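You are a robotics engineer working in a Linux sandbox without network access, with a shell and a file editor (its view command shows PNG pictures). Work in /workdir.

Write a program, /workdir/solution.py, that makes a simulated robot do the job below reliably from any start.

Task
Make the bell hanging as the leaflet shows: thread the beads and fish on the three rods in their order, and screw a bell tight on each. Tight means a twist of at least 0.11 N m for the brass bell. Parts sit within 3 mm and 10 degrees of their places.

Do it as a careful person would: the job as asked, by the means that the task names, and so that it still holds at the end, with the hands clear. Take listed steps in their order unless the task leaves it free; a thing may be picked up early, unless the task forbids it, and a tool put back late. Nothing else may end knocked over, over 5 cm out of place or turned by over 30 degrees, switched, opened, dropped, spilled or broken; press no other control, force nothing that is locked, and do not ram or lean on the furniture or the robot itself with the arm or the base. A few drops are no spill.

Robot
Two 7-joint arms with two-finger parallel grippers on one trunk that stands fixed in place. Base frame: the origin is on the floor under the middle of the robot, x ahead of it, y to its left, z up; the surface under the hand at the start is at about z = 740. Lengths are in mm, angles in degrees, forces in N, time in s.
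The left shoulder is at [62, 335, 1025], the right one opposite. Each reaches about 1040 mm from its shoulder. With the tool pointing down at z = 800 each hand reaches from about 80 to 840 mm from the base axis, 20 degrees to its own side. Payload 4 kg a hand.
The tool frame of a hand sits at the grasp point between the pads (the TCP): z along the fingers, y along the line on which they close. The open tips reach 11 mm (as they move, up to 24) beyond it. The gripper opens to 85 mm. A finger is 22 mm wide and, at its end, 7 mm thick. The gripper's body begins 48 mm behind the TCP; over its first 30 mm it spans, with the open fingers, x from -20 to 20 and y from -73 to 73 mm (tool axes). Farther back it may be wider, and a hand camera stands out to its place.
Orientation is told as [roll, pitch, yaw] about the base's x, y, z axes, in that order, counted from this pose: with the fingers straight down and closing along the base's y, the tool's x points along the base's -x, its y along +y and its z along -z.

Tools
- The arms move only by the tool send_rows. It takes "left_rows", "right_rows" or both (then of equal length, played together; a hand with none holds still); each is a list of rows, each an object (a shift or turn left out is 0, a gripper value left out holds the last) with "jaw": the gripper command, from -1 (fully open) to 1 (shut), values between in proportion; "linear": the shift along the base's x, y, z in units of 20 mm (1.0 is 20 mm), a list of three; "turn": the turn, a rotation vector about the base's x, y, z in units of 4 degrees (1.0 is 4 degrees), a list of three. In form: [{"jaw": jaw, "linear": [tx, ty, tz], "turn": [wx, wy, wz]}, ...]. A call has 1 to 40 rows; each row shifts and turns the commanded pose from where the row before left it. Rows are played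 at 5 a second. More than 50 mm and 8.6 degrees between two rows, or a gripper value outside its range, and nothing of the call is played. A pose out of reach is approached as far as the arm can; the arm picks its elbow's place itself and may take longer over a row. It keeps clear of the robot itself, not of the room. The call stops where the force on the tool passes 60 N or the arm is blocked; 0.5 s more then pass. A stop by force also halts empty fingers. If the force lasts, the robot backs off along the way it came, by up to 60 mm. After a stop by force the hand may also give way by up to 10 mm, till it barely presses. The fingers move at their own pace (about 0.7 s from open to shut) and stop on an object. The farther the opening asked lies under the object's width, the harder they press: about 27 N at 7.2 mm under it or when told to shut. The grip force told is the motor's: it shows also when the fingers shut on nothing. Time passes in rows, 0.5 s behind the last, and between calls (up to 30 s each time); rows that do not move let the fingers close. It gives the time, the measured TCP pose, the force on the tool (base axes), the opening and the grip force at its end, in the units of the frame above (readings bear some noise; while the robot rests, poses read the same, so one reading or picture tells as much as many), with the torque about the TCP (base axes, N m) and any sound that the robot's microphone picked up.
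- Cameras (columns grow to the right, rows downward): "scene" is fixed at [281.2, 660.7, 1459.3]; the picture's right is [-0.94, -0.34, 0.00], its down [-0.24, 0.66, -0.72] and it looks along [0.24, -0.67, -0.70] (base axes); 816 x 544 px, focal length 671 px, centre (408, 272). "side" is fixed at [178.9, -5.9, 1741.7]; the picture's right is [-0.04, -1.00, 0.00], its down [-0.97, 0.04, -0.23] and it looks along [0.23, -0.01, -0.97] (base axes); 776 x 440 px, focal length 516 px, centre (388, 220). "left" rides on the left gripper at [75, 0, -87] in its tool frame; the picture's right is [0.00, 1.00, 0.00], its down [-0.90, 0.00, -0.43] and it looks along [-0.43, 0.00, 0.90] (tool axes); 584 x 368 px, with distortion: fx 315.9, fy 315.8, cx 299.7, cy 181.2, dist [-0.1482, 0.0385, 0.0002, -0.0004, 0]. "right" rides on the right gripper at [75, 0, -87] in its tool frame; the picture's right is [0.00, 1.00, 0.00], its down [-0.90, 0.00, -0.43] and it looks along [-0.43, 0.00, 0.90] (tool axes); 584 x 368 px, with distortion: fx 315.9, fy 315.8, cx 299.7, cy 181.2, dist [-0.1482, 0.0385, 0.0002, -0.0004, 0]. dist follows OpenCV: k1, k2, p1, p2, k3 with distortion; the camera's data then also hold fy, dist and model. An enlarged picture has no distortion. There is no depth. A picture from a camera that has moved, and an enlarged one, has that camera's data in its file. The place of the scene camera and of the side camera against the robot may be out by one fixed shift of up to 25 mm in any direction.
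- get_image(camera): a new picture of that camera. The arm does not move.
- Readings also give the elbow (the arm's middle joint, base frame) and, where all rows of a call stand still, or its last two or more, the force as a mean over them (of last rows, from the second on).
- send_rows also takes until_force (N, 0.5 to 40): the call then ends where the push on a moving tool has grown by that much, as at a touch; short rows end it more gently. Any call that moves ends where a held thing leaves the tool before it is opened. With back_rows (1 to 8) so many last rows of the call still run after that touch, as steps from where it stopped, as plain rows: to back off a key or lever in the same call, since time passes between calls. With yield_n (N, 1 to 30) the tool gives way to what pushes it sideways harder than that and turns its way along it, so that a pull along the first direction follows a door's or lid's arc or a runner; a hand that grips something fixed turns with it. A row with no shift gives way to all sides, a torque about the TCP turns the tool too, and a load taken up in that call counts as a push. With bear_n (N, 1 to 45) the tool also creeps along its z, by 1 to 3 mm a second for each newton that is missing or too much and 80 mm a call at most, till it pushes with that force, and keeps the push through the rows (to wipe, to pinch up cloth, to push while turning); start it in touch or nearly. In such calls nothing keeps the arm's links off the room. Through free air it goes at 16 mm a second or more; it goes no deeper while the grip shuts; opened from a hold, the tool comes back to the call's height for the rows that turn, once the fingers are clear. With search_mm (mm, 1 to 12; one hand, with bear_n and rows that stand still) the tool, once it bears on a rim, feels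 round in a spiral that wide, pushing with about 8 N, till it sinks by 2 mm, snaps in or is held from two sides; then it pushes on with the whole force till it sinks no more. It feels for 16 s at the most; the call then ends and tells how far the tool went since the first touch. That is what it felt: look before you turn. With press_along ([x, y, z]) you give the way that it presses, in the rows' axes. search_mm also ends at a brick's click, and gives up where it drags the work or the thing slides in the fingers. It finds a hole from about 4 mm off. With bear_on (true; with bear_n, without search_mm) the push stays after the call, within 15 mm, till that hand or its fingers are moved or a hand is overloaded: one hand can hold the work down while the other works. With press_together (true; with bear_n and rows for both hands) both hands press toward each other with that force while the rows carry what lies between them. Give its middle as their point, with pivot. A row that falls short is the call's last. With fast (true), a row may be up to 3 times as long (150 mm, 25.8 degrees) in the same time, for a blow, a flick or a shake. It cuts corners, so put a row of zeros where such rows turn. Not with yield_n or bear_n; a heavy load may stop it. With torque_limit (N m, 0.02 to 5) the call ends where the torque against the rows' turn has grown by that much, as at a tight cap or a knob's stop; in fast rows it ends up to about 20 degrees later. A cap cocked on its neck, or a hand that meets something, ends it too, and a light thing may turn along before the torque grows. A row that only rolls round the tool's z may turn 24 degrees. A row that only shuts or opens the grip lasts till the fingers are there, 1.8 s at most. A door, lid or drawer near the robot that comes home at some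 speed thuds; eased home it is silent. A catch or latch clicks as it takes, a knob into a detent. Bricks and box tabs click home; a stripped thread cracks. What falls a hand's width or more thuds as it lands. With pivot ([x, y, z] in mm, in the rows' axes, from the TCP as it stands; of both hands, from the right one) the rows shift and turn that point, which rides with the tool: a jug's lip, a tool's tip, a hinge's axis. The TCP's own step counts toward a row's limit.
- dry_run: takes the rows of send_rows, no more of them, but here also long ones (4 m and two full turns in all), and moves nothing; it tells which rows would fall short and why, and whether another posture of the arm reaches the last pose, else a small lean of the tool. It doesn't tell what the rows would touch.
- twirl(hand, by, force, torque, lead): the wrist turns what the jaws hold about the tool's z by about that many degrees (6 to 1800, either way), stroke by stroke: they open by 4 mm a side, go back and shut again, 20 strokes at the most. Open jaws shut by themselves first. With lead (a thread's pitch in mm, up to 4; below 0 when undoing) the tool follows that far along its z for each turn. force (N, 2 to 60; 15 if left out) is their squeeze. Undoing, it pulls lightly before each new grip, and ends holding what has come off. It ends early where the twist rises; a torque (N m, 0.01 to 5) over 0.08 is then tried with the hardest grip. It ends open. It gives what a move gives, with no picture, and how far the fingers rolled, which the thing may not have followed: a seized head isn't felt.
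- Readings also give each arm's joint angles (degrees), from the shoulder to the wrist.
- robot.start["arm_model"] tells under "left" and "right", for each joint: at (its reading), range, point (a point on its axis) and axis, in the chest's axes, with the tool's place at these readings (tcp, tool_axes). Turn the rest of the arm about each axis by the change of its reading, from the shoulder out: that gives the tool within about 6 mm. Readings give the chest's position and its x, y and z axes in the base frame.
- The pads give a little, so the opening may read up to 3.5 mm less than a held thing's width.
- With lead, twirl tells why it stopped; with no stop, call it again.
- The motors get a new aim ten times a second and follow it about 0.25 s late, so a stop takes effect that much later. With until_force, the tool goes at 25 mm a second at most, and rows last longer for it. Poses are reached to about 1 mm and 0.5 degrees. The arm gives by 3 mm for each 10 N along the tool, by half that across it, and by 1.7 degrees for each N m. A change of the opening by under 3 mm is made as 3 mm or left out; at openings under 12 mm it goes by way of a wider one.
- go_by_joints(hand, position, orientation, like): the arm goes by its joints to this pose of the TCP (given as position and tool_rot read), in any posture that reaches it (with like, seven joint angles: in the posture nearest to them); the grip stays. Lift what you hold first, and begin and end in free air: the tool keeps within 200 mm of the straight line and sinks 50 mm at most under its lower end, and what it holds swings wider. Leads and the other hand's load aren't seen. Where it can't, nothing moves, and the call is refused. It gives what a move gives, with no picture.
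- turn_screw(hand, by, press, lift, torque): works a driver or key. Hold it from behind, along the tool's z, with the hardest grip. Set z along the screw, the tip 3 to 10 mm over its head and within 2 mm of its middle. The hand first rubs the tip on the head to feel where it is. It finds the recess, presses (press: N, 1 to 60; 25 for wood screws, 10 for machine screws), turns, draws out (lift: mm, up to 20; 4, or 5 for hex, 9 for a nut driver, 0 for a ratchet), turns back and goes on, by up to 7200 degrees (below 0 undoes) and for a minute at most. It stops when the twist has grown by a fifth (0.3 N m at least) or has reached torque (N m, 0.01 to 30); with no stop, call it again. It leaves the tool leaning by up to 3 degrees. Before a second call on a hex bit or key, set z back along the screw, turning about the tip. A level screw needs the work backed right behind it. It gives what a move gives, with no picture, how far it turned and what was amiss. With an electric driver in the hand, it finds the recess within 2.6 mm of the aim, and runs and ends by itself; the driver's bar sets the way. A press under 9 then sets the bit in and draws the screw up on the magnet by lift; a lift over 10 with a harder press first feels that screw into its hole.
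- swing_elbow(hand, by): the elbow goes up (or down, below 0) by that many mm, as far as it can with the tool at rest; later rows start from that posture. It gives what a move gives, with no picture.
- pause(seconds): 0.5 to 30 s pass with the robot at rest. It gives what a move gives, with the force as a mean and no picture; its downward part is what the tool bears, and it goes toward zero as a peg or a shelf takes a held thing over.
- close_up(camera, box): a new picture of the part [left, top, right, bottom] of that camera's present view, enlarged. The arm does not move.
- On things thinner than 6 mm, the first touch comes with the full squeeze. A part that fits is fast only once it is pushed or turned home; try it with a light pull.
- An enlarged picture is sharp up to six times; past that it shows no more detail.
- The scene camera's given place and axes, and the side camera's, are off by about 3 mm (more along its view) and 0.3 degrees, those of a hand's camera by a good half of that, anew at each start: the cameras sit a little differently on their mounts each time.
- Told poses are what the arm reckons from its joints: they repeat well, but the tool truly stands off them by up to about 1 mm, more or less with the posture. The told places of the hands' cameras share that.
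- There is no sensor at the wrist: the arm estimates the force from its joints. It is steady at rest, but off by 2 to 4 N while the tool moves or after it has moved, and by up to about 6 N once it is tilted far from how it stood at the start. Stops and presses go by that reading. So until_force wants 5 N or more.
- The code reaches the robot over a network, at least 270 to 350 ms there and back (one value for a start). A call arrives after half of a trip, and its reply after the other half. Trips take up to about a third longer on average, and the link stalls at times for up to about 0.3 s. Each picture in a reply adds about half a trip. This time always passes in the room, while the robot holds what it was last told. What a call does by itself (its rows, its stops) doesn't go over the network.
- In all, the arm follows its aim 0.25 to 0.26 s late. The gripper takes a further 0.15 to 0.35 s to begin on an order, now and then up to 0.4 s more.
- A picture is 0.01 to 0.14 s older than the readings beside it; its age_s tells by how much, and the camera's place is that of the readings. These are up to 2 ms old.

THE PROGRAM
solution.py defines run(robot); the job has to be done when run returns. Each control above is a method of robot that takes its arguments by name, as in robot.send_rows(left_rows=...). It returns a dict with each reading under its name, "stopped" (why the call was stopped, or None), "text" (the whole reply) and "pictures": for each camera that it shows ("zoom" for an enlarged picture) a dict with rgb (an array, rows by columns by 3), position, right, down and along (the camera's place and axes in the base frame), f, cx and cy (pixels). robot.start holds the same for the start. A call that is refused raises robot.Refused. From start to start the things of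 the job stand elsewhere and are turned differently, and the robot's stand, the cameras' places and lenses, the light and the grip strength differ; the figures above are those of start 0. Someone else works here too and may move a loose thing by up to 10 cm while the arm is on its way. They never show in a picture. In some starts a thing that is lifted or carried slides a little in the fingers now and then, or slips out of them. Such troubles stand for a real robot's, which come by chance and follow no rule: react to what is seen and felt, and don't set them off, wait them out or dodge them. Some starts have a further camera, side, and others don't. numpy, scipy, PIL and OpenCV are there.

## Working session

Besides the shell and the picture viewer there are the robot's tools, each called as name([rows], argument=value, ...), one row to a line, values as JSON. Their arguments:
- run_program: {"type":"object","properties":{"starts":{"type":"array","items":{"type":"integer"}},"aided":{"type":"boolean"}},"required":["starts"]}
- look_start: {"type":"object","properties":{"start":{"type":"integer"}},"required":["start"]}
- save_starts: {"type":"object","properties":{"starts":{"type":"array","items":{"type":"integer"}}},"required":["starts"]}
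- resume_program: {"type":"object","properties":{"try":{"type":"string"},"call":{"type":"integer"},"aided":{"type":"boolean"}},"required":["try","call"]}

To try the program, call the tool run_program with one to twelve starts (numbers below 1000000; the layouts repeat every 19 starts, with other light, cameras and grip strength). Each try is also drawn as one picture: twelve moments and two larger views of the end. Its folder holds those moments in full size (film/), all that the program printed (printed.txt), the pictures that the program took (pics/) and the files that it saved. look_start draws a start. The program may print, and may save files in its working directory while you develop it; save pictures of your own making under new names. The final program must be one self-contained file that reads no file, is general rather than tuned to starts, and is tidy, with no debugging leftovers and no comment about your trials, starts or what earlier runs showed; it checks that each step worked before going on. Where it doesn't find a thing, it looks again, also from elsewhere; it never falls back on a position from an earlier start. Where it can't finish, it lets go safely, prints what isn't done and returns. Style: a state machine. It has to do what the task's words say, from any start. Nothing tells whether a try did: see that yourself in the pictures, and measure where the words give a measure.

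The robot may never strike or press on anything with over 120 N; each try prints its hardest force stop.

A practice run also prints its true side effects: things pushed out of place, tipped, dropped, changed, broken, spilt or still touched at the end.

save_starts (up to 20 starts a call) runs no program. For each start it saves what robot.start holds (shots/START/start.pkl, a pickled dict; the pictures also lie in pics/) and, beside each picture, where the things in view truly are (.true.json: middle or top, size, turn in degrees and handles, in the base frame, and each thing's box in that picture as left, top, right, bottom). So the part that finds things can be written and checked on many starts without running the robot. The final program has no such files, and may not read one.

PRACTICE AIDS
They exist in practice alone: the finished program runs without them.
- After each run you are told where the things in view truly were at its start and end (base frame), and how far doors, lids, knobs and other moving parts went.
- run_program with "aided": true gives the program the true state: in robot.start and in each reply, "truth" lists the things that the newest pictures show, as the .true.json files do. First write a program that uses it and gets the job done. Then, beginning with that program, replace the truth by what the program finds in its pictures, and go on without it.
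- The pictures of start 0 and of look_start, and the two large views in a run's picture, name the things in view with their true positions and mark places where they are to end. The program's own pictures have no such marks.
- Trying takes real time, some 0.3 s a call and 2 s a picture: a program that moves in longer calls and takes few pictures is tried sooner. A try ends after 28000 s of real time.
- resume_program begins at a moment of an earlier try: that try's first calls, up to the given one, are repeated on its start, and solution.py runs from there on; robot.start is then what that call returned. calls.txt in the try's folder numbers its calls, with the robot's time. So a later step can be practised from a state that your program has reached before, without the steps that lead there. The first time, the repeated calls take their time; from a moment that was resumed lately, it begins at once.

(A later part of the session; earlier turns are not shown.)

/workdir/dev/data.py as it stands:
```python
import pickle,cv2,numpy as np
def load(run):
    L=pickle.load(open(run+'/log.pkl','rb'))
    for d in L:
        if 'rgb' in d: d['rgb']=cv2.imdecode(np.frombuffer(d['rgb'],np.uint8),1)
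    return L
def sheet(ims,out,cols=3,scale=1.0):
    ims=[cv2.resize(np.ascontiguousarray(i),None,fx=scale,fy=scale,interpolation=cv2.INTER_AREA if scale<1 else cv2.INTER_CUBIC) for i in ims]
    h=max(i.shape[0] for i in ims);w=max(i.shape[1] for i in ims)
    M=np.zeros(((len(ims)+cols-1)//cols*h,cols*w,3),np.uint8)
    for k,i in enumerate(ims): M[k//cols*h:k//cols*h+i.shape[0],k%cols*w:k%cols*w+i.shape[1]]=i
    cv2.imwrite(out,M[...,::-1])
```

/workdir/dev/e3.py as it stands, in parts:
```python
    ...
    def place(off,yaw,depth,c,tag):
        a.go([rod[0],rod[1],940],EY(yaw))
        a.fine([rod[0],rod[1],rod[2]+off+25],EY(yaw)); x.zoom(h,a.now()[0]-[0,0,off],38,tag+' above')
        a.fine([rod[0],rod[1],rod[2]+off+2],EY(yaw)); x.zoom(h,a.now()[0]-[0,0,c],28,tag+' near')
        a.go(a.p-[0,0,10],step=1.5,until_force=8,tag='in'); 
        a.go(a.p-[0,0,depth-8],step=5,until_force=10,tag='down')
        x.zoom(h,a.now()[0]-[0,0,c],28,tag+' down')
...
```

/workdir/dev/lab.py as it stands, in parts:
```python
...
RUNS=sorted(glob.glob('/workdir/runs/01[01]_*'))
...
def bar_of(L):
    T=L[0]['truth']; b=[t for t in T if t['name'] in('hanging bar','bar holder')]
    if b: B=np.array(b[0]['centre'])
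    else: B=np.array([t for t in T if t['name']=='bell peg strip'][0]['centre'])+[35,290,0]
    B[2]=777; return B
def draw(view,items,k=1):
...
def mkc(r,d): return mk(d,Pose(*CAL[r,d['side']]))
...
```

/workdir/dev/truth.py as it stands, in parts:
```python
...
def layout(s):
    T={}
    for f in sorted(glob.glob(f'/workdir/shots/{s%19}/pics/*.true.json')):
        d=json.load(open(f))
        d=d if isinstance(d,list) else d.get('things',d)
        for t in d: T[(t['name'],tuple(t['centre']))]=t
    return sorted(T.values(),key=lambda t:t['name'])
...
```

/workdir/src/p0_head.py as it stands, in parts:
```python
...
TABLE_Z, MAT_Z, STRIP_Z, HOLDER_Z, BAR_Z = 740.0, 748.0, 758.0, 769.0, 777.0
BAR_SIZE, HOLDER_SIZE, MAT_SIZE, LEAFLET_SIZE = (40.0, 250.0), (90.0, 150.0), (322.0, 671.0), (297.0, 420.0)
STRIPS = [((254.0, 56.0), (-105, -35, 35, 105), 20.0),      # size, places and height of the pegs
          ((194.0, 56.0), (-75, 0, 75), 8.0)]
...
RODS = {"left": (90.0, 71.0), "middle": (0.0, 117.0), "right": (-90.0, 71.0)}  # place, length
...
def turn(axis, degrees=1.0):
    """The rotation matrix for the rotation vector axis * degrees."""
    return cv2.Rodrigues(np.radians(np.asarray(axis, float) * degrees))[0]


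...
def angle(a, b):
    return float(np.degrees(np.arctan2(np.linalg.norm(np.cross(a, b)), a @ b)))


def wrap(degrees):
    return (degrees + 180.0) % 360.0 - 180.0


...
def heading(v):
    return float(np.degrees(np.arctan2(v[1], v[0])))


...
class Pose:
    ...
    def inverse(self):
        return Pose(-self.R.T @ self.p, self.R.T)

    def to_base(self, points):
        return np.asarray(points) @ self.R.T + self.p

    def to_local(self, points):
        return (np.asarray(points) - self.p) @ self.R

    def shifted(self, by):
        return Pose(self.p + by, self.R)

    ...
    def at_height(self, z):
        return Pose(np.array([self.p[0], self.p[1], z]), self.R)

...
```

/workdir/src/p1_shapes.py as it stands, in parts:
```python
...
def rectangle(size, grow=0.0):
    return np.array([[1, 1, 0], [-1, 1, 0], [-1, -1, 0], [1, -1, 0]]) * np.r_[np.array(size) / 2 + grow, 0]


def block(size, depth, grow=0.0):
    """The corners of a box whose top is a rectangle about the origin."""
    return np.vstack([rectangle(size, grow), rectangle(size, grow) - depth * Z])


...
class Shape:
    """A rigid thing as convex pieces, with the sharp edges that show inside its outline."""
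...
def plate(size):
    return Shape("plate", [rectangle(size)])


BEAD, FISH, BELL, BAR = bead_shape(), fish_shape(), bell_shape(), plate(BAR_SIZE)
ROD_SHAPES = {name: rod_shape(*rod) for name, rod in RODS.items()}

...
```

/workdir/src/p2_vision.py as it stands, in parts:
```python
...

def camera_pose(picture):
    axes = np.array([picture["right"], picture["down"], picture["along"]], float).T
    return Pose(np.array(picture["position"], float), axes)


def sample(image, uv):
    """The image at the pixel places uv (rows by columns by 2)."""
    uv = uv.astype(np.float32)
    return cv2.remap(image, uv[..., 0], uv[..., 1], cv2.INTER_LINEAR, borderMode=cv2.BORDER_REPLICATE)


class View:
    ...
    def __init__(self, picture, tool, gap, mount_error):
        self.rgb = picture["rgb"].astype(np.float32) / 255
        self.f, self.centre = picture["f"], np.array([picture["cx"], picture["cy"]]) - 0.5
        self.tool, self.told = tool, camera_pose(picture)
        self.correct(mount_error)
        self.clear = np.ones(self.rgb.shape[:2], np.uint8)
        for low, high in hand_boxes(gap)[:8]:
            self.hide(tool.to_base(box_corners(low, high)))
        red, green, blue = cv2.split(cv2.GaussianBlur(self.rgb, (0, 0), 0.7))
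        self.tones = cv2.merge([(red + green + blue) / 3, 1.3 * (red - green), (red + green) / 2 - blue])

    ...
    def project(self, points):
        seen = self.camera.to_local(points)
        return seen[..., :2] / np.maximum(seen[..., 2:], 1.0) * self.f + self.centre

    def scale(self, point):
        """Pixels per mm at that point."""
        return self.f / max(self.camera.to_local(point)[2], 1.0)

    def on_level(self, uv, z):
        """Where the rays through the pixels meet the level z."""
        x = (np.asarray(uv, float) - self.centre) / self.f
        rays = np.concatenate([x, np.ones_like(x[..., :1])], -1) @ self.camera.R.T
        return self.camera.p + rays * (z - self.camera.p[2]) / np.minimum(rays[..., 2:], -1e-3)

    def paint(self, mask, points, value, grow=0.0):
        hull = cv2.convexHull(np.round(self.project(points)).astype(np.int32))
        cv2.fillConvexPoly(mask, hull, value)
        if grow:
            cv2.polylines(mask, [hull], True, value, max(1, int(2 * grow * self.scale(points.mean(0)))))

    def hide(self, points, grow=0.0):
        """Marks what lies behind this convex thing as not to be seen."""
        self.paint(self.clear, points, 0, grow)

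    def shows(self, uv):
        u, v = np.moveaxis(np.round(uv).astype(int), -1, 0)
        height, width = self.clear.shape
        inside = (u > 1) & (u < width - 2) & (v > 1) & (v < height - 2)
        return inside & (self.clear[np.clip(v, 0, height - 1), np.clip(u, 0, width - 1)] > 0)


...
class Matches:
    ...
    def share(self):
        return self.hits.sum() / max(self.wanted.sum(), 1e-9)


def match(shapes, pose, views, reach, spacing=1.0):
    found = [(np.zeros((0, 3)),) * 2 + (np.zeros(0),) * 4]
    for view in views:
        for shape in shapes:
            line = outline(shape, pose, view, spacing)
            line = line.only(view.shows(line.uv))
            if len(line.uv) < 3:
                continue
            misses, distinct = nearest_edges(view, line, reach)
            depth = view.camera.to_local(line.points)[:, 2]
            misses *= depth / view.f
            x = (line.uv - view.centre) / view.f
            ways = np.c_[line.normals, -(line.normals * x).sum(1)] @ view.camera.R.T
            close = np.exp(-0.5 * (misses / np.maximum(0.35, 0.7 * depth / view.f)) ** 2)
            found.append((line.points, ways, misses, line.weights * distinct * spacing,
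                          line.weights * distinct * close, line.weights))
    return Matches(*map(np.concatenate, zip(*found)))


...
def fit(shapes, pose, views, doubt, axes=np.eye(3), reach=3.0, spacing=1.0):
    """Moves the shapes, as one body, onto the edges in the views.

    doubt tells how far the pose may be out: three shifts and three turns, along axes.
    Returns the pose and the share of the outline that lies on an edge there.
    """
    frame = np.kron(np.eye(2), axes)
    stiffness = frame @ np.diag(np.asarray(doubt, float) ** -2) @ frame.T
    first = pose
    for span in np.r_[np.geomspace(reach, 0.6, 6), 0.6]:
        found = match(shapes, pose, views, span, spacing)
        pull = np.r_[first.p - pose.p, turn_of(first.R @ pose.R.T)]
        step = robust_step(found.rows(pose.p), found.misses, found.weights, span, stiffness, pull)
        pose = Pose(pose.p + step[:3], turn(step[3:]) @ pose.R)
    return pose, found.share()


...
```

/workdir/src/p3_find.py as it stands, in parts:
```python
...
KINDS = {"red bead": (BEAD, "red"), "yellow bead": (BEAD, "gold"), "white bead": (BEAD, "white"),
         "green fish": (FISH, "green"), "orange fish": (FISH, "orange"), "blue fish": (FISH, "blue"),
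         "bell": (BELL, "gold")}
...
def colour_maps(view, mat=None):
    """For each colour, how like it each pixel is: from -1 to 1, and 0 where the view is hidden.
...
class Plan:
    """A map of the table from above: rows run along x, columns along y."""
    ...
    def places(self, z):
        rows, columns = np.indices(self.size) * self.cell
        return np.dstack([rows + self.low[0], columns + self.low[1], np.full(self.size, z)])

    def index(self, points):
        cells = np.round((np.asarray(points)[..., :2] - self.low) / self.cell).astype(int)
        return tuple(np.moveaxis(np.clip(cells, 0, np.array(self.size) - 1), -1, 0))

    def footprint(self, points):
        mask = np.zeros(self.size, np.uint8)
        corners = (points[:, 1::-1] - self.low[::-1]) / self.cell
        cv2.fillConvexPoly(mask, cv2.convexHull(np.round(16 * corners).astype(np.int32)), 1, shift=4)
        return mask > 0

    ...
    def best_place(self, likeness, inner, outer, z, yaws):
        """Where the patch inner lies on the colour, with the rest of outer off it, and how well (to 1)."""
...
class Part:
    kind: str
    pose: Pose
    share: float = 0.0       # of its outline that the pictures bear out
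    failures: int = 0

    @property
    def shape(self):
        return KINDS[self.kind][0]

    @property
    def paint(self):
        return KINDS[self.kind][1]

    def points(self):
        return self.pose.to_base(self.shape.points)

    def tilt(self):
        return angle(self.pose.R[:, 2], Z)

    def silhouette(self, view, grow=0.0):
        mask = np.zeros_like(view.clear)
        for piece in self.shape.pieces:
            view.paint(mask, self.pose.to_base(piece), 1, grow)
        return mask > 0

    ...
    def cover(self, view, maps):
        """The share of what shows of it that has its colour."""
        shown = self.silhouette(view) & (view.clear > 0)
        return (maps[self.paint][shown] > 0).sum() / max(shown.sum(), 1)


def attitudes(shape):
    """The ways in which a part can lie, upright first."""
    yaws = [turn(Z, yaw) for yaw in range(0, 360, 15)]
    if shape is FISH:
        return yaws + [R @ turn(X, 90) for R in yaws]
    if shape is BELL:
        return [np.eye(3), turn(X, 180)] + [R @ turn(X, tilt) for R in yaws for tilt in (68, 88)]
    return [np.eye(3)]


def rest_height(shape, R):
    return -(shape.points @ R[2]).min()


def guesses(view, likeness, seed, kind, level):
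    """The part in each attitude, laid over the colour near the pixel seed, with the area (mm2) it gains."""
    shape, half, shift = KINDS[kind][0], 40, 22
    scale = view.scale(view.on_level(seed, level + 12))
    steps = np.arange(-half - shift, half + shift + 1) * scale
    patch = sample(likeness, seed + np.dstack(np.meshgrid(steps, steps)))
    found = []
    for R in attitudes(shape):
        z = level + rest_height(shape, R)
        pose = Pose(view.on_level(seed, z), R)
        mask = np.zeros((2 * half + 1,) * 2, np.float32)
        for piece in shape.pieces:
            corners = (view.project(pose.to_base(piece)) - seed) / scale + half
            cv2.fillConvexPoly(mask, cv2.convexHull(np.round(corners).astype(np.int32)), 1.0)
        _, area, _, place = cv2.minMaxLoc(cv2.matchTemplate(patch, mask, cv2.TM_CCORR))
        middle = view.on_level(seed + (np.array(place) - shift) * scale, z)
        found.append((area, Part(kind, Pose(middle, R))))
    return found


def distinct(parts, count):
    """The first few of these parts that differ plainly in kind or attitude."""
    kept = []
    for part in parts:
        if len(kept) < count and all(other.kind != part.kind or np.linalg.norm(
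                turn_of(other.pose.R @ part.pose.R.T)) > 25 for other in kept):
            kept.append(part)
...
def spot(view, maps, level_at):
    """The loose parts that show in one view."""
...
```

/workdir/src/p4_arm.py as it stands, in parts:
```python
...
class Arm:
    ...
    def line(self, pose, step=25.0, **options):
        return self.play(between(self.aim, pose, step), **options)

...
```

```bash
cd /workdir && cat > src/p3b_bench.py <<'E'
# ---------------------------------------------------------------- what is known of the table

def find_bar(view):
    """The bar's pose from a view of the whole table, or None."""
    plan = Plan((150, -600), (1000, 600), 3.0)
    red = plan.mosaic([view], [colour_maps(view)["red"]], BAR_Z)
    pose, score = plan.best_place(red, rectangle(BAR_SIZE), rectangle(BAR_SIZE, 15), BAR_Z, range(-88, 90, 4))
    pose, share = fit([BAR, *ROD_SHAPES.values()], pose, [view], (10, 10, *FLAT, 4), reach=8, spacing=3)
    return pose if score > 0.6 and share > 0.4 else None


class Bench:
    """The bar, what stands round it, the loose parts, and the parts on the rods."""

    def __init__(self, bar):
        self.bar, self.holder = bar, bar.at_height(HOLDER_Z)
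        self.mat, self.leaflet, self.strips = None, None, []
        self.loose, self.stacks = [], {rod: [] for rod in RODS}
        self.plan = Plan(bar.p - [450, 650, 0], bar.p + [450, 650, 0], 1.0)

    def find_fixtures(self, views):
        """Finds the mat, the peg strips and the leaflet; tells whether all of them showed."""
        beside_bar = self.bar.at_height(MAT_Z).to_base(rectangle((220, 420)))
        maps = [colour_maps(view, beside_bar) for view in views]
        plan = Plan(self.bar.p - [400, 520, 0], self.bar.p + [400, 520, 0], 3.0)
        yaw, scores = heading(self.bar.R[:, 0]), []

        def mosaic(colour, z):
            return plan.mosaic(views, [m[colour] for m in maps], z)

        def find_plate(likeness, size, z, yaws):
            pose, score = plan.best_place(likeness, rectangle(size), rectangle(size, 15), z, yaws)
            scores.append(score)
            return fit([plate(size)], pose, views, (5, 5, *FLAT, 3), reach=6, spacing=4)[0]

        self.mat = find_plate(mosaic("dark", MAT_Z), MAT_SIZE, MAT_Z, yaw + np.arange(-10, 11, 2))
        wood = mosaic("wood", STRIP_Z)
        wood[~plan.footprint(self.mat.to_base(rectangle(MAT_SIZE, -6)))] = -1
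        self.strips = []
        for size, _, _ in STRIPS:
            self.strips.append(find_plate(wood, size, STRIP_Z, range(-88, 90, 4)))
            wood[plan.footprint(self.strips[-1].to_base(rectangle(size, 10)))] = -1
        paper = mosaic("white", LEAFLET_Z)
        paper[self.mat.to_local(plan.places(TABLE_Z))[..., 0] < MAT_SIZE[0] / 2] = 0
        width = LEAFLET_SIZE[1]
        foot, score = plan.best_place(paper, rectangle((24, width)) + 12 * X, rectangle((48, width + 60)),
                                      LEAFLET_Z, yaw + np.arange(-30, 31, 2))
        self.leaflet = fit([LEAFLET], Pose(foot.p, foot.R @ turn(Y, LEAFLET_LEAN - 90)), views,
                           (8, 8, 1, 0.01, 3, 3), foot.R, reach=10, spacing=5)[0]
        return min(scores + [score]) > 0.45

    def level_at(self, point):
        """The height of what lies under a loose part at this place."""
        floors = [(pose, size, STRIP_Z) for pose, (size, _, _) in zip(self.strips, STRIPS)]
        for pose, size, z in floors + [(self.holder, HOLDER_SIZE, HOLDER_Z), (self.mat, MAT_SIZE, MAT_Z)]:
            if np.all(np.abs(pose.to_local(point)[:2]) < np.array(size) / 2 + 1):
                return z
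        return TABLE_Z

    def rod_tip(self, rod):
        y, length = RODS[rod]
        return self.bar.to_base([0, y, length])

    def next_seat(self, rod, shape):
        """Where the next part on this rod belongs, with a fish's head to the left."""
        height = sum(2 * part.shape.half_height for part in self.stacks[rod]) + shape.half_height
        return self.bar @ Pose(np.array([0, RODS[rod][0], height]), turn(Z, -90))

    def threaded(self):
        return [part for stack in self.stacks.values() for part in stack]

    def move_bar(self, bar):
        for part in self.threaded():
            part.pose = bar @ self.bar.inverse() @ part.pose
        self.bar = bar

    def colours(self, view):
        return colour_maps(view, self.mat.to_base(rectangle(MAT_SIZE)))

    def hide_work(self, view):
        """Hides what could pass for a loose part: the work itself and the leaflet's drawings."""
        view.hide(self.bar.to_base(block(np.add(BAR_SIZE, (0, 32)), 20, 2)))
        view.hide(self.leaflet.to_base(LEAFLET.points), 2)
        for rod in ROD_SHAPES.values():
            view.hide(self.bar.to_base(rod.points), 2)
        for part in self.threaded():
            view.hide(part.points(), 3)

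    def update(self, view):
        """Brings the loose parts in line with a new view."""
        self.hide_work(view)
        maps = self.colours(view)
        holder = np.zeros_like(view.clear)
        view.paint(holder, self.holder.to_base(block(HOLDER_SIZE, 21, 2)), 1)
        maps["white"][holder > 0] = 0
        self.loose = [part for part in self.loose if part.seen(view) < 0.6 or part.cover(view, maps) > 0.2]
        for part in spot(view, maps, self.level_at):
            if np.any(np.abs(self.mat.to_local(part.pose.p)[:2]) > np.array(MAT_SIZE) / 2 + 190):
                continue
            seen = part.seen(view)
            part.share *= seen
            same = [old for old in self.loose if np.linalg.norm((old.pose.p - part.pose.p)[:2]) < 20
                    and (old.paint == part.paint or old.kind == part.kind)]
            if seen > 0.9 or all(part.share > old.share for old in same):
                part.failures = max((old.failures for old in same), default=0)
                self.loose = [old for old in self.loose if old not in same] + [part]
E
python - <<'E'
s=open('/workdir/src/p0_head.py').read()
s=s.replace('''STRIPS = [''','''LEAFLET_Z, LEAFLET_LEAN = 746.5, 28.5
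STRIPS = [''')
open('/workdir/src/p0_head.py','w').write(s)
s=open('/workdir/src/p1_shapes.py').read()
s=s.replace('''ROD_SHAPES = {''','''LEAFLET = Shape("leaflet", [rectangle(LEAFLET_SIZE) + LEAFLET_SIZE[0] / 2 * X])   # from its lower edge
ROD_SHAPES = {''')
open('/workdir/src/p1_shapes.py','w').write(s)
s=open('/workdir/src/p2_vision.py').read()
s=s.replace('''def camera_pose(''','''FLAT = (0.1, 0.01, 0.01)     # the doubt in height and tilt of a thing that lies on a known level


def camera_pose(''',1)
open('/workdir/src/p2_vision.py','w').write(s)
E
cat >> dev/lab.py <<'E'
def kind_of(t):
    n=t['name'].split(); return 'bell' if n[-1]=='bell' else n[0]+' '+n[-1]
def bench_of(r,L):
    b=Bench(Pose(bar_of(L))); ok=b.find_fixtures([mkc(r,d) for d in L if d['tag'] in('survey','leaf')]); assert ok; return b
def centre_of(p): return p.pose.to_base([5.75,0,0]) if p.shape is FISH else p.pose.p
def all_truth(r):
    from truth import layout
    return [t for t in layout(int(r.split('start')[-1])) if t['name'].split()[-1] in('bead','fish','bell')]
E
cat > /tmp/t2.py <<'E'
exec(open('/workdir/dev/lab.py').read())
from multiprocessing import Pool
cv2.setNumThreads(1)
def one(r):
    L=load(r); b=bench_of(r,L); t0=time.time(); T=all_truth(r)
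    for d in L:
        if d['tag']=='survey': b.update(mkc(r,d))
    o=f'{r[-8:]} {len(b.loose)} {time.time()-t0:.1f}s '; used=[]; E=[]
    for t in T:
        c=[p for p in b.loose if p.kind==kind_of(t) and np.linalg.norm((centre_of(p)-t['centre'])[:2])<15]
        if not c: o+=f"\n   MISS {kind_of(t)} {t['centre']} {t['tilt']}"; continue
        p=c[0]; used.append(p); e=centre_of(p)-t['centre']; E.append((np.linalg.norm(e[:2]),p.share))
        tl=min(p.tilt(),180-p.tilt()); tt=min(t['tilt'],180-t['tilt'])
        if np.linalg.norm(e[:2])>4 or abs(tl-tt)>25 or p.share<.35 or (p.shape is FISH and abs(wrap(heading(p.pose.R[:,0])-t['yaw']))>10): o+=f"\n   poor {p.kind} {t['centre']} e{e} tilt {tl:.0f}/{tt} yaw {heading(p.pose.R[:,0]):.0f}/{t['yaw']} sh {p.share:.2f}"
    for p in b.loose:
        if p not in used: o+=f'\n   FALSE {p.kind} {p.pose.p-b.bar.p*[1,1,0]} {p.tilt():.0f} {p.share:.2f}'
    return o
with Pool(2) as P:
    for o in P.imap(one,RUNS): print(o)
E
OMP_NUM_THREADS=1 python /tmp/t2.py
```

```text
_start22 14 5.4s 
   poor bell [335.0, -241.0, 768.0] e[ 5.59  4.3  -0.32] tilt 3/0 yaw -1/-118.0 sh 0.65
   poor bell [425.0, -230.0, 764.0] e[2.33 5.69 4.4 ] tilt 6/72 yaw 2/-177.0 sh 0.37
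   MISS bell [343.0, -58.0, 768.0] 0
   MISS white bead [368.0, -134.0, 756.0] 0
   FALSE green fish [ 72.56 254.3  754.56] 90 0.16
   FALSE bell [-102.37  -52.37  768.29] 179 0.40
_start27 16 6.3s 
   poor bell [420.0, -82.0, 768.0] e[ 0.48  5.6  -4.5 ] tilt 72/0 yaw 151/-68.0 sh 0.45
   MISS white bead [395.0, -203.0, 756.0] 0
   FALSE green fish [-88.29 184.71 772.62] 4 0.13
   FALSE green fish [-47.63 219.99 765.12] 90 0.12
   FALSE green fish [-204.24  163.38  754.91] 90 0.06
start124 14 5.4s 
   poor bell [428.0, 27.0, 768.0] e[ 0.16 12.57 -5.1 ] tilt 71/0 yaw 104/153.0 sh 0.48
   MISS orange fish [313.0, 117.0, 747.0] 90
   poor white bead [476.0, -15.0, 756.0] e[-2.92  4.41  0.6 ] tilt 1/0 yaw 0/86.0 sh 0.24
   poor yellow bead [350.0, 256.0, 756.0] e[-0.24  5.7  -7.02] tilt 2/0 yaw 0/0.0 sh 0.70
   FALSE white bead [ 277.08 -158.25  748.3 ] 0 0.08
start144 14 5.2s 
   poor bell [402.0, -293.0, 763.0] e[-3.64  1.93  4.56] tilt 4/73 yaw 1/11.0 sh 0.47
   poor bell [677.0, -289.0, 768.0] e[ 5.51  2.88 -9.38] tilt 1/0 yaw -2/142.0 sh 0.59
   MISS white bead [421.0, -189.0, 756.0] 0
   FALSE orange fish [-165.63  -23.87  762.57] 1 0.14
start164 14 4.7s 
   MISS bell [369.0, -178.0, 768.0] 0
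   poor bell [549.0, -282.0, 768.0] e[6.57 1.25 0.36] tilt 6/0 yaw -3/-19.0 sh 0.78
   poor green fish [229.0, -87.0, 751.0] e[5.45 0.05 3.26] tilt 3/85 yaw -13/-27.0 sh 0.31
   poor red bead [253.0, 28.0, 756.0] e[-0.45  4.81 -8.1 ] tilt 3/0 yaw -2/-75.0 sh 0.70
   FALSE bell [ -71.04 -176.4   767.2 ] 176 0.59
_start20 14 5.5s 
   poor bell [672.0, -167.0, 768.0] e[-4.01  2.68 -5.07] tilt 69/0 yaw -147/85.0 sh 0.46
   poor bell [554.0, -239.0, 768.0] e[4.31 4.79 0.35] tilt 2/0 yaw 4/-177.0 sh 0.78
   poor bell [829.0, -12.0, 768.0] e[10.55  2.67 -9.36] tilt 3/0 yaw 1/-83.0 sh 0.60
start206 14 4.4s 
   poor bell [325.0, -275.0, 778.0] e[ 5.23  1.29 -0.19] tilt 10/0 yaw -1/35.0 sh 0.91
   poor bell [348.0, -84.0, 768.0] e[ 1.57  5.2  -4.9 ] tilt 70/0 yaw 163/-112.0 sh 0.42
   poor red bead [568.0, 374.0, 750.0] e[-0.52 -0.22 -1.7 ] tilt 1/84 yaw 0/-14.0 sh 0.36
start226 14 5.0s 
   poor bell [296.0, -261.0, 764.0] e[-3.82 -6.86  3.6 ] tilt 3/72 yaw 2/-56.0 sh 0.47
   MISS yellow bead [349.0, 364.0, 756.0] 0
   MISS yellow bead [255.0, 232.0, 756.0] 0
   FALSE blue fish [-26.08 205.77 765.3 ] 88 0.09
   FALSE green fish [100.04 190.9  762.55] 0 0.06
start246 16 6.2s 
   poor bell [390.0, -180.0, 778.0] e[ 6.95 -0.83  0.13] tilt 12/0 yaw -2/-90.0 sh 0.90
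   MISS bell [605.0, 3.0, 768.0] 0
   poor orange fish [589.0, 300.0, 772.0] e[ 4.88 -4.27 -8.89] tilt 4/0 yaw 110/111.0 sh 0.73
   FALSE orange fish [132.48 190.35 762.85] 1 0.02
   FALSE orange fish [ 97.08 209.41 772.2 ] 0 0.08
   FALSE bell [110.1  -91.95 768.21] 177 0.36
_start40 15 4.0s 
   poor bell [323.0, -219.0, 778.0] e[6.65 0.74 0.28] tilt 10/0 yaw -0/-109.0 sh 0.95
   MISS white bead [330.0, -141.0, 756.0] 0
   FALSE green fish [118.21 194.61 755.05] 90 0.06
   FALSE blue fish [-115.17   -5.92  754.68] 91 0.05
_start61 15 5.7s 
   poor bell [411.0, -311.0, 778.0] e[ 4.75 -0.08 -8.34] tilt 5/0 yaw 6/-91.0 sh 0.66
   poor bell [609.0, -372.0, 768.0] e[10.75 -3.91 -8.16] tilt 2/0 yaw 2/106.0 sh 0.59
   poor orange fish [426.0, 120.0, 769.0] e[ 3.39 -5.17 -8.8 ] tilt 17/19 yaw -97/-96.0 sh 0.75
   poor red bead [301.0, 112.0, 756.0] e[-0.75 -5.1  -7.96] tilt 1/0 yaw -4/121.0 sh 0.75
   MISS white bead [371.0, -227.0, 756.0] 0
   FALSE orange fish [-90.26 140.   762.42] 1 0.12
   FALSE white bead [ 273.65 -184.05  748.24] 0 0.09
_start81 13 4.6s 
   poor bell [381.0, -65.0, 768.0] e[ 8.17 10.98  0.14] tilt 2/0 yaw -3/-122.0 sh 0.40
   poor orange fish [481.0, 409.0, 760.0] e[ 6.32  2.62 -5.81] tilt 12/20 yaw 50/45.0 sh 0.67
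   MISS white bead [335.0, -167.0, 756.0] 0
```

```bash
cd /workdir && cat > /tmp/t3.py <<'E'
exec(open('/workdir/dev/lab.py').read())
ims=[]
for r in [RUNS[i] for i in (0,2,4,8,11)]:
    L=load(r); b=bench_of(r,L); T=all_truth(r); row=[]
    for t in T:
        if kind_of(t) not in('bell','white bead'): continue
        n=0
        for d in L:
            if d['tag']!='survey': continue
            v=mkc(r,d); c=np.array(t['centre']); uv=v.project(c)
            if not v.shows(uv) or n>=2: continue
            n+=1
            b.hide_work(v); m=b.colours(v)['gold' if kind_of(t)=='bell' else 'white']
            g=np.dstack(np.meshgrid(*[np.linspace(-35,35,110)*v.scale(c)]*2))+uv
            row.append(np.hstack([(sample(v.rgb,g)*255).astype('u1'),np.dstack([(sample(m,g)*127+127).astype('u1')]*3)]))
    ims+=row+[row[0]*0]*(8-len(row))
sheet(ims,'/workdir/view/a.png',8,1.0)
E
python /tmp/t3.py
```

```text
(no output)
```

View /workdir/view/a.png

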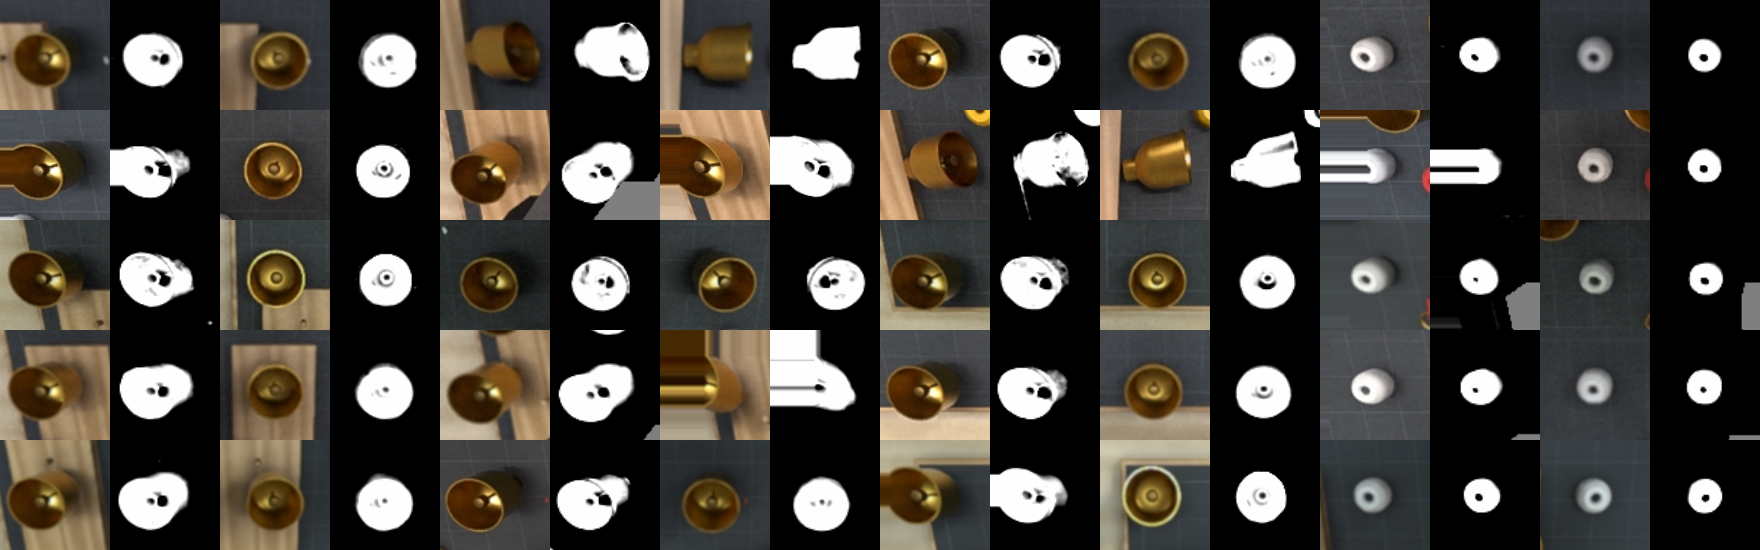

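```bash
cd /workdir && python - <<'E'
s=open('src/p2_vision.py').read()
s=s.replace('''        self.clear = np.ones(self.rgb.shape[:2], np.uint8)
''','''        self.clear = np.zeros(self.rgb.shape[:2], np.uint8)
        self.clear[2:-2, 2:-2] = 1
''')
s=s.replace('''        inside = (u > 1) & (u < width - 2) & (v > 1) & (v < height - 2)
        return inside & (self.clear[np.clip(v, 0, height - 1), np.clip(u, 0, width - 1)] > 0)
''','''        return self.clear[np.clip(v, 0, height - 1), np.clip(u, 0, width - 1)] > 0
''')
open('src/p2_vision.py','w').write(s)
s=open('src/p3_find.py').read()
a=s.index('def attitudes')
s=s[:a]+'''def attitudes(shape):
    """The ways in which a part can lie, each with the pieces of it that show its colour then."""
    yaws = [turn(Z, yaw) for yaw in range(0, 360, 15)]
    if shape is FISH:
        turns = yaws + [R @ turn(X, 90) for R in yaws]
    elif shape is BELL:
        turns = [np.eye(3), turn(X, 180)] + [R @ turn(X, tilt) for R in yaws for tilt in (68, 88)]
    else:
        turns = [np.eye(3)] + [R @ turn(X, 90) for R in yaws[:12:2]]
    mouth_only = [(np.eye(3), shape.pieces[-1:])] if shape is BELL else []    # its wall mirrors the mat
    return [(R, shape.pieces) for R in turns] + mouth_only


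def rest_height(shape, R):
    return -(shape.points @ R[2]).min()


def guesses(view, likeness, seed, kind, level):
    """The part in each attitude, laid over the colour near the pixel seed, with the area (mm2) it gains."""
    shape, half, shift = KINDS[kind][0], 40, 22
    scale = view.scale(view.on_level(seed, level + 12))
    steps = np.arange(-half - shift, half + shift + 1) * scale
    patch = sample(likeness, seed + np.dstack(np.meshgrid(steps, steps)))
    found = []
    for R, pieces in attitudes(shape):
        z = level + rest_height(shape, R)
        pose = Pose(view.on_level(seed, z), R)
        mask = np.zeros((2 * half + 1,) * 2, np.float32)
        for piece in pieces:
            corners = (view.project(pose.to_base(piece)) - seed) / scale + half
            cv2.fillConvexPoly(mask, cv2.convexHull(np.round(corners).astype(np.int32)), 1.0)
        _, area, _, place = cv2.minMaxLoc(cv2.matchTemplate(patch, mask, cv2.TM_CCORR))
        middle = view.on_level(seed + (np.array(place) - shift) * scale, z)
        found.append((area, Part(kind, Pose(middle, R))))
    return found


def distinct(parts, count):
    """The first few of these parts that differ plainly in kind or attitude."""
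    def unlike(a, b):
        axes = (0, 2) if a.shape is FISH else (2,)
        return a.kind != b.kind or any(angle(a.pose.R[:, k], b.pose.R[:, k]) > 25 for k in axes)

    kept = []
    for part in parts:
        if len(kept) < count and all(unlike(part, other) for other in kept):
            kept.append(part)
    return kept


def spot(view, maps, level_at):
    """For each loose part that shows in the view, the likeliest ways to read it, the best first."""
    found = []
    scale = view.scale(view.on_level(view.centre, MAT_Z))
    for paint in dict.fromkeys(paint for _, paint in KINDS.values()):
        likeness = maps[paint].copy()
        _, labels, stats, _ = cv2.connectedComponentsWithStats((likeness > 0).astype(np.uint8))
        too_large = stats[:, cv2.CC_STAT_AREA] > (900 if paint == "white" else 9000) * scale ** 2
        likeness[too_large[labels] & (likeness > 0)] = -1.0
        seeds = cv2.GaussianBlur(likeness, (0, 0), 3.5 * scale)
        for _ in range(12):
            _, strength, _, seed = cv2.minMaxLoc(seeds)
            if strength < 0.15:
                break
            cv2.circle(seeds, seed, int(18 * scale), -1.0, -1)
            level = level_at(view.on_level(seed, MAT_Z + 10))
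            options = sorted((guess for kind in KINDS if KINDS[kind][1] == paint
                              for guess in guesses(view, likeness, np.array(seed, float), kind, level)),
                             key=lambda guess: -guess[0])
            parts = [part for area, part in options if area > max(0.55 * options[0][0], 70)]
            parts = distinct([part for part in parts if part.tilt() < 1][:1] + parts, 5)
            for part in parts:
                part.pose, part.share = fit([part.shape], part.pose, [view], (5, 5, 2, 5, 5, 10),
                                            reach=4, spacing=2.0)
            parts.sort(key=lambda part: -part.share)
            if parts and parts[0].share > 0.2:
                taken = parts[0].silhouette(view, 4.0)
                likeness[taken], seeds[taken] = -1.0, -1.0
                if parts[0].seen(view) > 0.6:
                    found.append([part for part in parts if part.share > 0.7 * parts[0].share])
    return found


def measure(part, eye, views):
    """The part as several views place it together; it was first seen from the point eye."""
    ray = (part.pose.p - eye) / (part.pose.p - eye)[2]
    shapes, spacing = [part.shape], 1.0 if views[-1].scale(part.pose.p) > 2.5 else 2.0
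    starts = [part.pose.shifted(rise * ray) for rise in ((0, -5, 5, -10, 10) if len(views) > 1 else (0,))]
    pose = max(starts, key=lambda start: match(shapes, start, views, 1.5, 2.0).share())
    pose, share = fit(shapes, pose, views, (5, 5, 5 if len(views) > 1 else 1, 12, 12, 10), spacing=spacing)
    return Part(part.kind, pose, share)
'''
open('src/p3_find.py','w').write(s)
s=open('src/p3b_bench.py').read()
a=s.index('    def update')
s=s[:a]+'''    def update(self, views):
        """Brings the loose parts in line with new views."""
        holder, sightings = self.holder.to_base(block(HOLDER_SIZE, 21, 2)), []
        for view in views:
            self.hide_work(view)
            maps = self.colours(view)
            view.paint(maps["white"], holder, 0.0)
            self.loose = [part for part in self.loose if part.seen(view) < 0.6 or part.cover(view, maps) > 0.2]
            sightings += [(readings, view) for readings in spot(view, maps, self.level_at)]
        sightings.sort(key=lambda sighting: -sighting[0][0].share * sighting[0][0].seen(sighting[1]) ** 2)
        while sightings:
            first = sightings[0][0][0]
            group = [sighting for sighting in sightings if first.overlaps(sighting[0][0])]
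            sightings = [sighting for sighting in sightings if not first.overlaps(sighting[0][0])]
            eyes = {part: view.camera.p for readings, view in group for part in readings}
            showing = [view for _, view in group]
            part = max((measure(part, eyes[part], showing) for part in distinct(eyes, 4)),
                       key=lambda part: part.share)
            if np.all(np.abs(self.mat.to_local(part.pose.p)[:2]) < np.array(MAT_SIZE) / 2 + 190):
                part.views = len(showing)
                part.failures = max((old.failures for old in self.loose if part.overlaps(old)), default=0)
                self.loose = [old for old in self.loose if not part.overlaps(old)] + [part]
'''
open('src/p3b_bench.py','w').write(s)
s=open('src/p3_find.py').read()
s=s.replace('''    failures: int = 0
''','''    views: int = 0
    failures: int = 0
''')
s=s.replace('''    def silhouette(''','''    def overlaps(self, other):
        """Whether the two are sightings of the same thing."""
        apart = np.linalg.norm((self.pose.p - other.pose.p)[:2])
        return self.paint == other.paint and apart < (17 if self.shape is other.shape is BEAD else 24)

    def silhouette(''')
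open('src/p3_find.py','w').write(s)
s=open('/tmp/t2.py').read()
s=s.replace('''    for d in L:
        if d['tag']=='survey': b.update(mkc(r,d))
''','''    b.update([mkc(r,d) for d in L if d['tag']=='survey'])
''').replace("sh {p.share:.2f}","sh {p.share:.2f} v{p.views}")
open('/tmp/t2.py','w').write(s)
E
OMP_NUM_THREADS=1 python /tmp/t2.py
```

```text
_start22 14 6.9s 
   poor red bead [377.0, 388.0, 748.0] e[-0.2   0.58 -3.72] tilt 84/0 yaw 54/156.0 sh 0.61 v2
   poor red bead [267.0, -215.0, 756.0] e[-0.68  1.33  1.59] tilt 81/0 yaw 123/-109.0 sh 0.60 v2
   poor yellow bead [424.0, -182.0, 756.0] e[-0.81  0.86  2.51] tilt 79/0 yaw -0/28.0 sh 0.52 v4
   poor yellow bead [554.0, 138.0, 756.0] e[-0.57  0.22  1.24] tilt 82/0 yaw 83/135.0 sh 0.63 v3
_start27 14 6.9s 
   poor red bead [362.0, -139.0, 756.0] e[-0.22  1.08  3.01] tilt 84/0 yaw 30/65.0 sh 0.49 v3
   poor red bead [372.0, 275.0, 756.0] e[ 0.58  1.15 -0.42] tilt 84/0 yaw 26/-161.0 sh 0.66 v2
   poor yellow bead [374.0, -16.0, 756.0] e[0.81 0.04 0.88] tilt 81/0 yaw 38/-114.0 sh 0.59 v2
start124 13 8.2s 
   MISS bell [562.0, -79.0, 764.0] 72
   MISS orange fish [313.0, 117.0, 747.0] 90
   poor yellow bead [381.0, 182.0, 756.0] e[0.25 0.28 1.97] tilt 81/0 yaw 56/78.0 sh 0.63 v2
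   FALSE yellow bead [   7.87 -224.92  758.26] 90 0.38
start144 14 6.2s 
   poor red bead [465.0, 27.0, 756.0] e[-0.28 -0.01  2.11] tilt 89/0 yaw 86/49.0 sh 0.65 v3
   poor white bead [421.0, -189.0, 756.0] e[ 0.34 -0.21  1.96] tilt 87/0 yaw 59/-130.0 sh 0.67 v3
   poor yellow bead [476.0, -237.0, 756.0] e[-0.04  0.26  2.22] tilt 85/0 yaw 173/14.0 sh 0.64 v2
   poor yellow bead [432.0, 234.0, 756.0] e[-0.68 -0.23  1.52] tilt 86/0 yaw 88/117.0 sh 0.67 v2
start164 15 7.5s 
   poor red bead [311.0, -29.0, 756.0] e[-0.31  1.48  2.1 ] tilt 82/0 yaw 82/-21.0 sh 0.59 v3
   poor white bead [423.0, -159.0, 756.0] e[-0.15  1.02  2.  ] tilt 86/0 yaw 143/-147.0 sh 0.55 v4
   poor yellow bead [575.0, 242.0, 756.0] e[-0.04  0.86  0.07] tilt 87/0 yaw 88/92.0 sh 0.51 v2
   poor yellow bead [333.0, -127.0, 756.0] e[-0.43  1.    2.17] tilt 89/0 yaw 79/-7.0 sh 0.59 v3
   poor yellow bead [564.0, -17.0, 756.0] e[-0.37  0.64  3.13] tilt 85/0 yaw 75/30.0 sh 0.54 v3
   FALSE white bead [255.65 260.49 750.16] 84 0.22
_start20 14 9.4s 
   poor red bead [570.0, -195.0, 756.0] e[1.07 0.85 2.16] tilt 82/0 yaw 92/-90.0 sh 0.67 v3
   poor red bead [565.0, 137.0, 756.0] e[0.93 0.25 2.12] tilt 85/0 yaw 152/31.0 sh 0.51 v3
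   poor red bead [524.0, -74.0, 756.0] e[1.32 0.51 1.78] tilt 80/0 yaw 71/141.0 sh 0.61 v3
   poor yellow bead [625.0, 72.0, 756.0] e[-0.15  0.78  1.78] tilt 84/0 yaw 74/-69.0 sh 0.60 v5
   poor yellow bead [682.0, 361.0, 751.0] e[0.53 0.71 0.19] tilt 83/26 yaw 7/150.0 sh 0.54 v3
start206 14 6.7s 
   poor red bead [276.0, -232.0, 756.0] e[-0.81  0.82  2.7 ] tilt 78/0 yaw 116/-12.0 sh 0.63 v2
start226 12 7.6s 
   poor red bead [342.0, -162.0, 756.0] e[ 0.18 -1.37  2.66] tilt 86/0 yaw 154/16.0 sh 0.63 v2
   poor red bead [253.0, -44.0, 756.0] e[-0.39 -1.25  1.03] tilt 84/0 yaw 67/-26.0 sh 0.62 v3
   MISS yellow bead [349.0, 364.0, 756.0] 0
   MISS yellow bead [255.0, 232.0, 756.0] 0
start246 16 9.4s 
   poor red bead [490.0, 378.0, 756.0] e[-0.41 -0.96  2.26] tilt 77/0 yaw 92/-58.0 sh 0.64 v3
   poor yellow bead [430.0, -120.0, 756.0] e[0.04 0.12 2.07] tilt 88/0 yaw 161/-139.0 sh 0.64 v3
   poor yellow bead [315.0, 461.0, 750.0] e[-0.01 -0.63  0.45] tilt 85/19 yaw 67/141.0 sh 0.65 v2
   FALSE bell [ -36.09 -334.82  759.2 ] 172 0.54
   FALSE white bead [-283.52  -54.16  750.41] 75 0.43
_start40 14 6.8s 
   poor white bead [330.0, -141.0, 756.0] e[ 1.36 -0.24  1.19] tilt 83/0 yaw 86/-161.0 sh 0.69 v2
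_start61 16 8.0s 
   poor red bead [301.0, 112.0, 756.0] e[-0.38 -0.64  1.34] tilt 78/0 yaw 98/121.0 sh 0.64 v2
   poor red bead [624.0, -160.0, 756.0] e[-0.9  -0.62  1.56] tilt 79/0 yaw 49/-98.0 sh 0.59 v3
   FALSE white bead [ 222.65 -182.66  750.4 ] 93 0.20
   FALSE white bead [ 261.77 -184.87  750.95] 102 0.32
_start81 14 7.7s 
   MISS bell [381.0, -65.0, 768.0] 0
   poor red bead [560.0, 100.0, 756.0] e[-0.99 -0.18  0.35] tilt 82/0 yaw 81/-28.0 sh 0.51 v3
   poor white bead [335.0, -167.0, 756.0] e[-0.1  -0.56  1.3 ] tilt 81/0 yaw 89/-151.0 sh 0.68 v2
   poor yellow bead [297.0, 326.0, 756.0] e[0.14 1.46 1.26] tilt 88/0 yaw 110/95.0 sh 0.62 v2
   FALSE yellow bead [ -72.   -106.75  758.56] 99 0.69
```

```bash
cd /workdir && python - <<'E'
s=open('src/p2_vision.py').read()
s=s.replace('''        return self.hits.sum() / max(self.wanted.sum(), 1e-9)
''','''        """The share of the edges that the pictures bear out."""
        return self.hits.sum() / max(self.wanted.sum(), 1e-9)

    def merit(self):
        """The length of edge that is borne out, less what chance would give."""
        return self.hits.sum() - 0.25 * self.wanted.sum()
''')
s=s.replace('''line.weights * distinct * spacing,
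                          line.weights * distinct * close, line.weights))''','''weights * distinct, weights * distinct * close, weights))''')
s=s.replace('''            found.append((line.points, ways, misses,''','''            weights = line.weights * spacing
            found.append((line.points, ways, misses,''')
s=s.replace('''    Returns the pose and the share of the outline that lies on an edge there.''','''    Returns the pose and how its edges match there.''')
s=s.replace("    return pose, found.share()\n","    return pose, found\n")
open('src/p2_vision.py','w').write(s)
s=open('src/p3_find.py').read()
s=s.replace('''    share: float = 0.0       # of its outline that the pictures bear out
''','''    share: float = 0.0
    merit: float = 0.0
''')
s=s.replace('''    def overlaps(''','''    def fitted(self, views, doubt, **options):
        """This part, moved onto its edges in the views."""
        pose, found = fit([self.shape], self.pose, views, doubt, **options)
        return replace(self, pose=pose, share=found.share(), merit=found.merit(), views=len(views))

    def overlaps(''')
s=s.replace('''            for part in parts:
                part.pose, part.share = fit([part.shape], part.pose, [view], (5, 5, 2, 5, 5, 10),
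                                            reach=4, spacing=2.0)
            parts.sort(key=lambda part: -part.share)
            if parts and parts[0].share > 0.2:
''','''            parts = sorted((part.fitted([view], (5, 5, 2, 5, 5, 10), reach=4, spacing=2.0) for part in parts),
                           key=lambda part: -part.merit)
            if parts and parts[0].merit > 0:
''')
s=s.replace("if part.share > 0.7 * parts[0].share])","if part.merit > 0.3 * parts[0].merit])")
s=s.replace('''    pose, share = fit(shapes, pose, views, (5, 5, 5 if len(views) > 1 else 1, 12, 12, 10), spacing=spacing)
    return Part(part.kind, pose, share)
''','''    return Part(part.kind, pose).fitted(views, (5, 5, 5 if len(views) > 1 else 1, 12, 12, 10), spacing=spacing)
''')
open('src/p3_find.py','w').write(s)
s=open('src/p3b_bench.py').read()
s=s.replace("pose, share = fit([BAR","pose, found = fit([BAR").replace("score > 0.6 and share > 0.4","score > 0.6 and found.share() > 0.4")
s=s.replace("-sighting[0][0].share * sighting[0][0].seen(sighting[1]) ** 2","-sighting[0][0].merit")
s=s.replace("key=lambda part: part.share)","key=lambda part: part.merit)").replace("                part.views = len(showing)\n","")
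open('src/p3b_bench.py','w').write(s)
E
OMP_NUM_THREADS=1 python /tmp/t2.py
cat > /tmp/t3.py <<'E'
exec(open('/workdir/dev/lab.py').read())
ims=[]
for name,k in (('226',3),('226',0),('124',0),('124',7),('61',5),('246',4)):
    r=[r for r in RUNS if r.endswith('start'+name)][0]
    L=load(r); b=bench_of(r,L); d=[d for d in L if d['tag']=='survey'][k]; v=mkc(r,d); b.update([v])
    im=draw(v,[(p.shape,p.pose,f'{p.kind[:3]} {p.share:.2f}') for p in b.loose]); im[v.clear==0]//=2; ims.append(im)
sheet(ims,'/workdir/view/a.png',3,1.0)
E
python /tmp/t3.py
```

```text
_start22 14 7.4s 
_start27 14 8.5s 
   poor red bead [362.0, -139.0, 756.0] e[-0.22  1.08  3.01] tilt 84/0 yaw 30/65.0 sh 0.49 v3
start124 13 9.0s 
   MISS orange fish [313.0, 117.0, 747.0] 90
start144 14 8.3s 
start164 14 7.4s 
_start20 14 9.7s 
   poor yellow bead [682.0, 361.0, 751.0] e[0.53 0.71 0.19] tilt 83/26 yaw 7/150.0 sh 0.54 v3
start206 14 7.8s 
start226 12 7.4s 
   MISS yellow bead [349.0, 364.0, 756.0] 0
   MISS yellow bead [255.0, 232.0, 756.0] 0
start246 15 9.5s 
   poor yellow bead [315.0, 461.0, 750.0] e[-0.01 -0.63  0.45] tilt 85/19 yaw 67/141.0 sh 0.65 v2
   FALSE white bead [-283.52  -54.16  750.41] 75 0.43
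_start40 14 7.8s 
_start61 14 9.0s 
_start81 14 8.4s 
   poor bell [273.0, -257.0, 768.0] e[-3.78 -4.57 -0.5 ] tilt 15/0 yaw -3/-4.0 sh 0.51 v1
```

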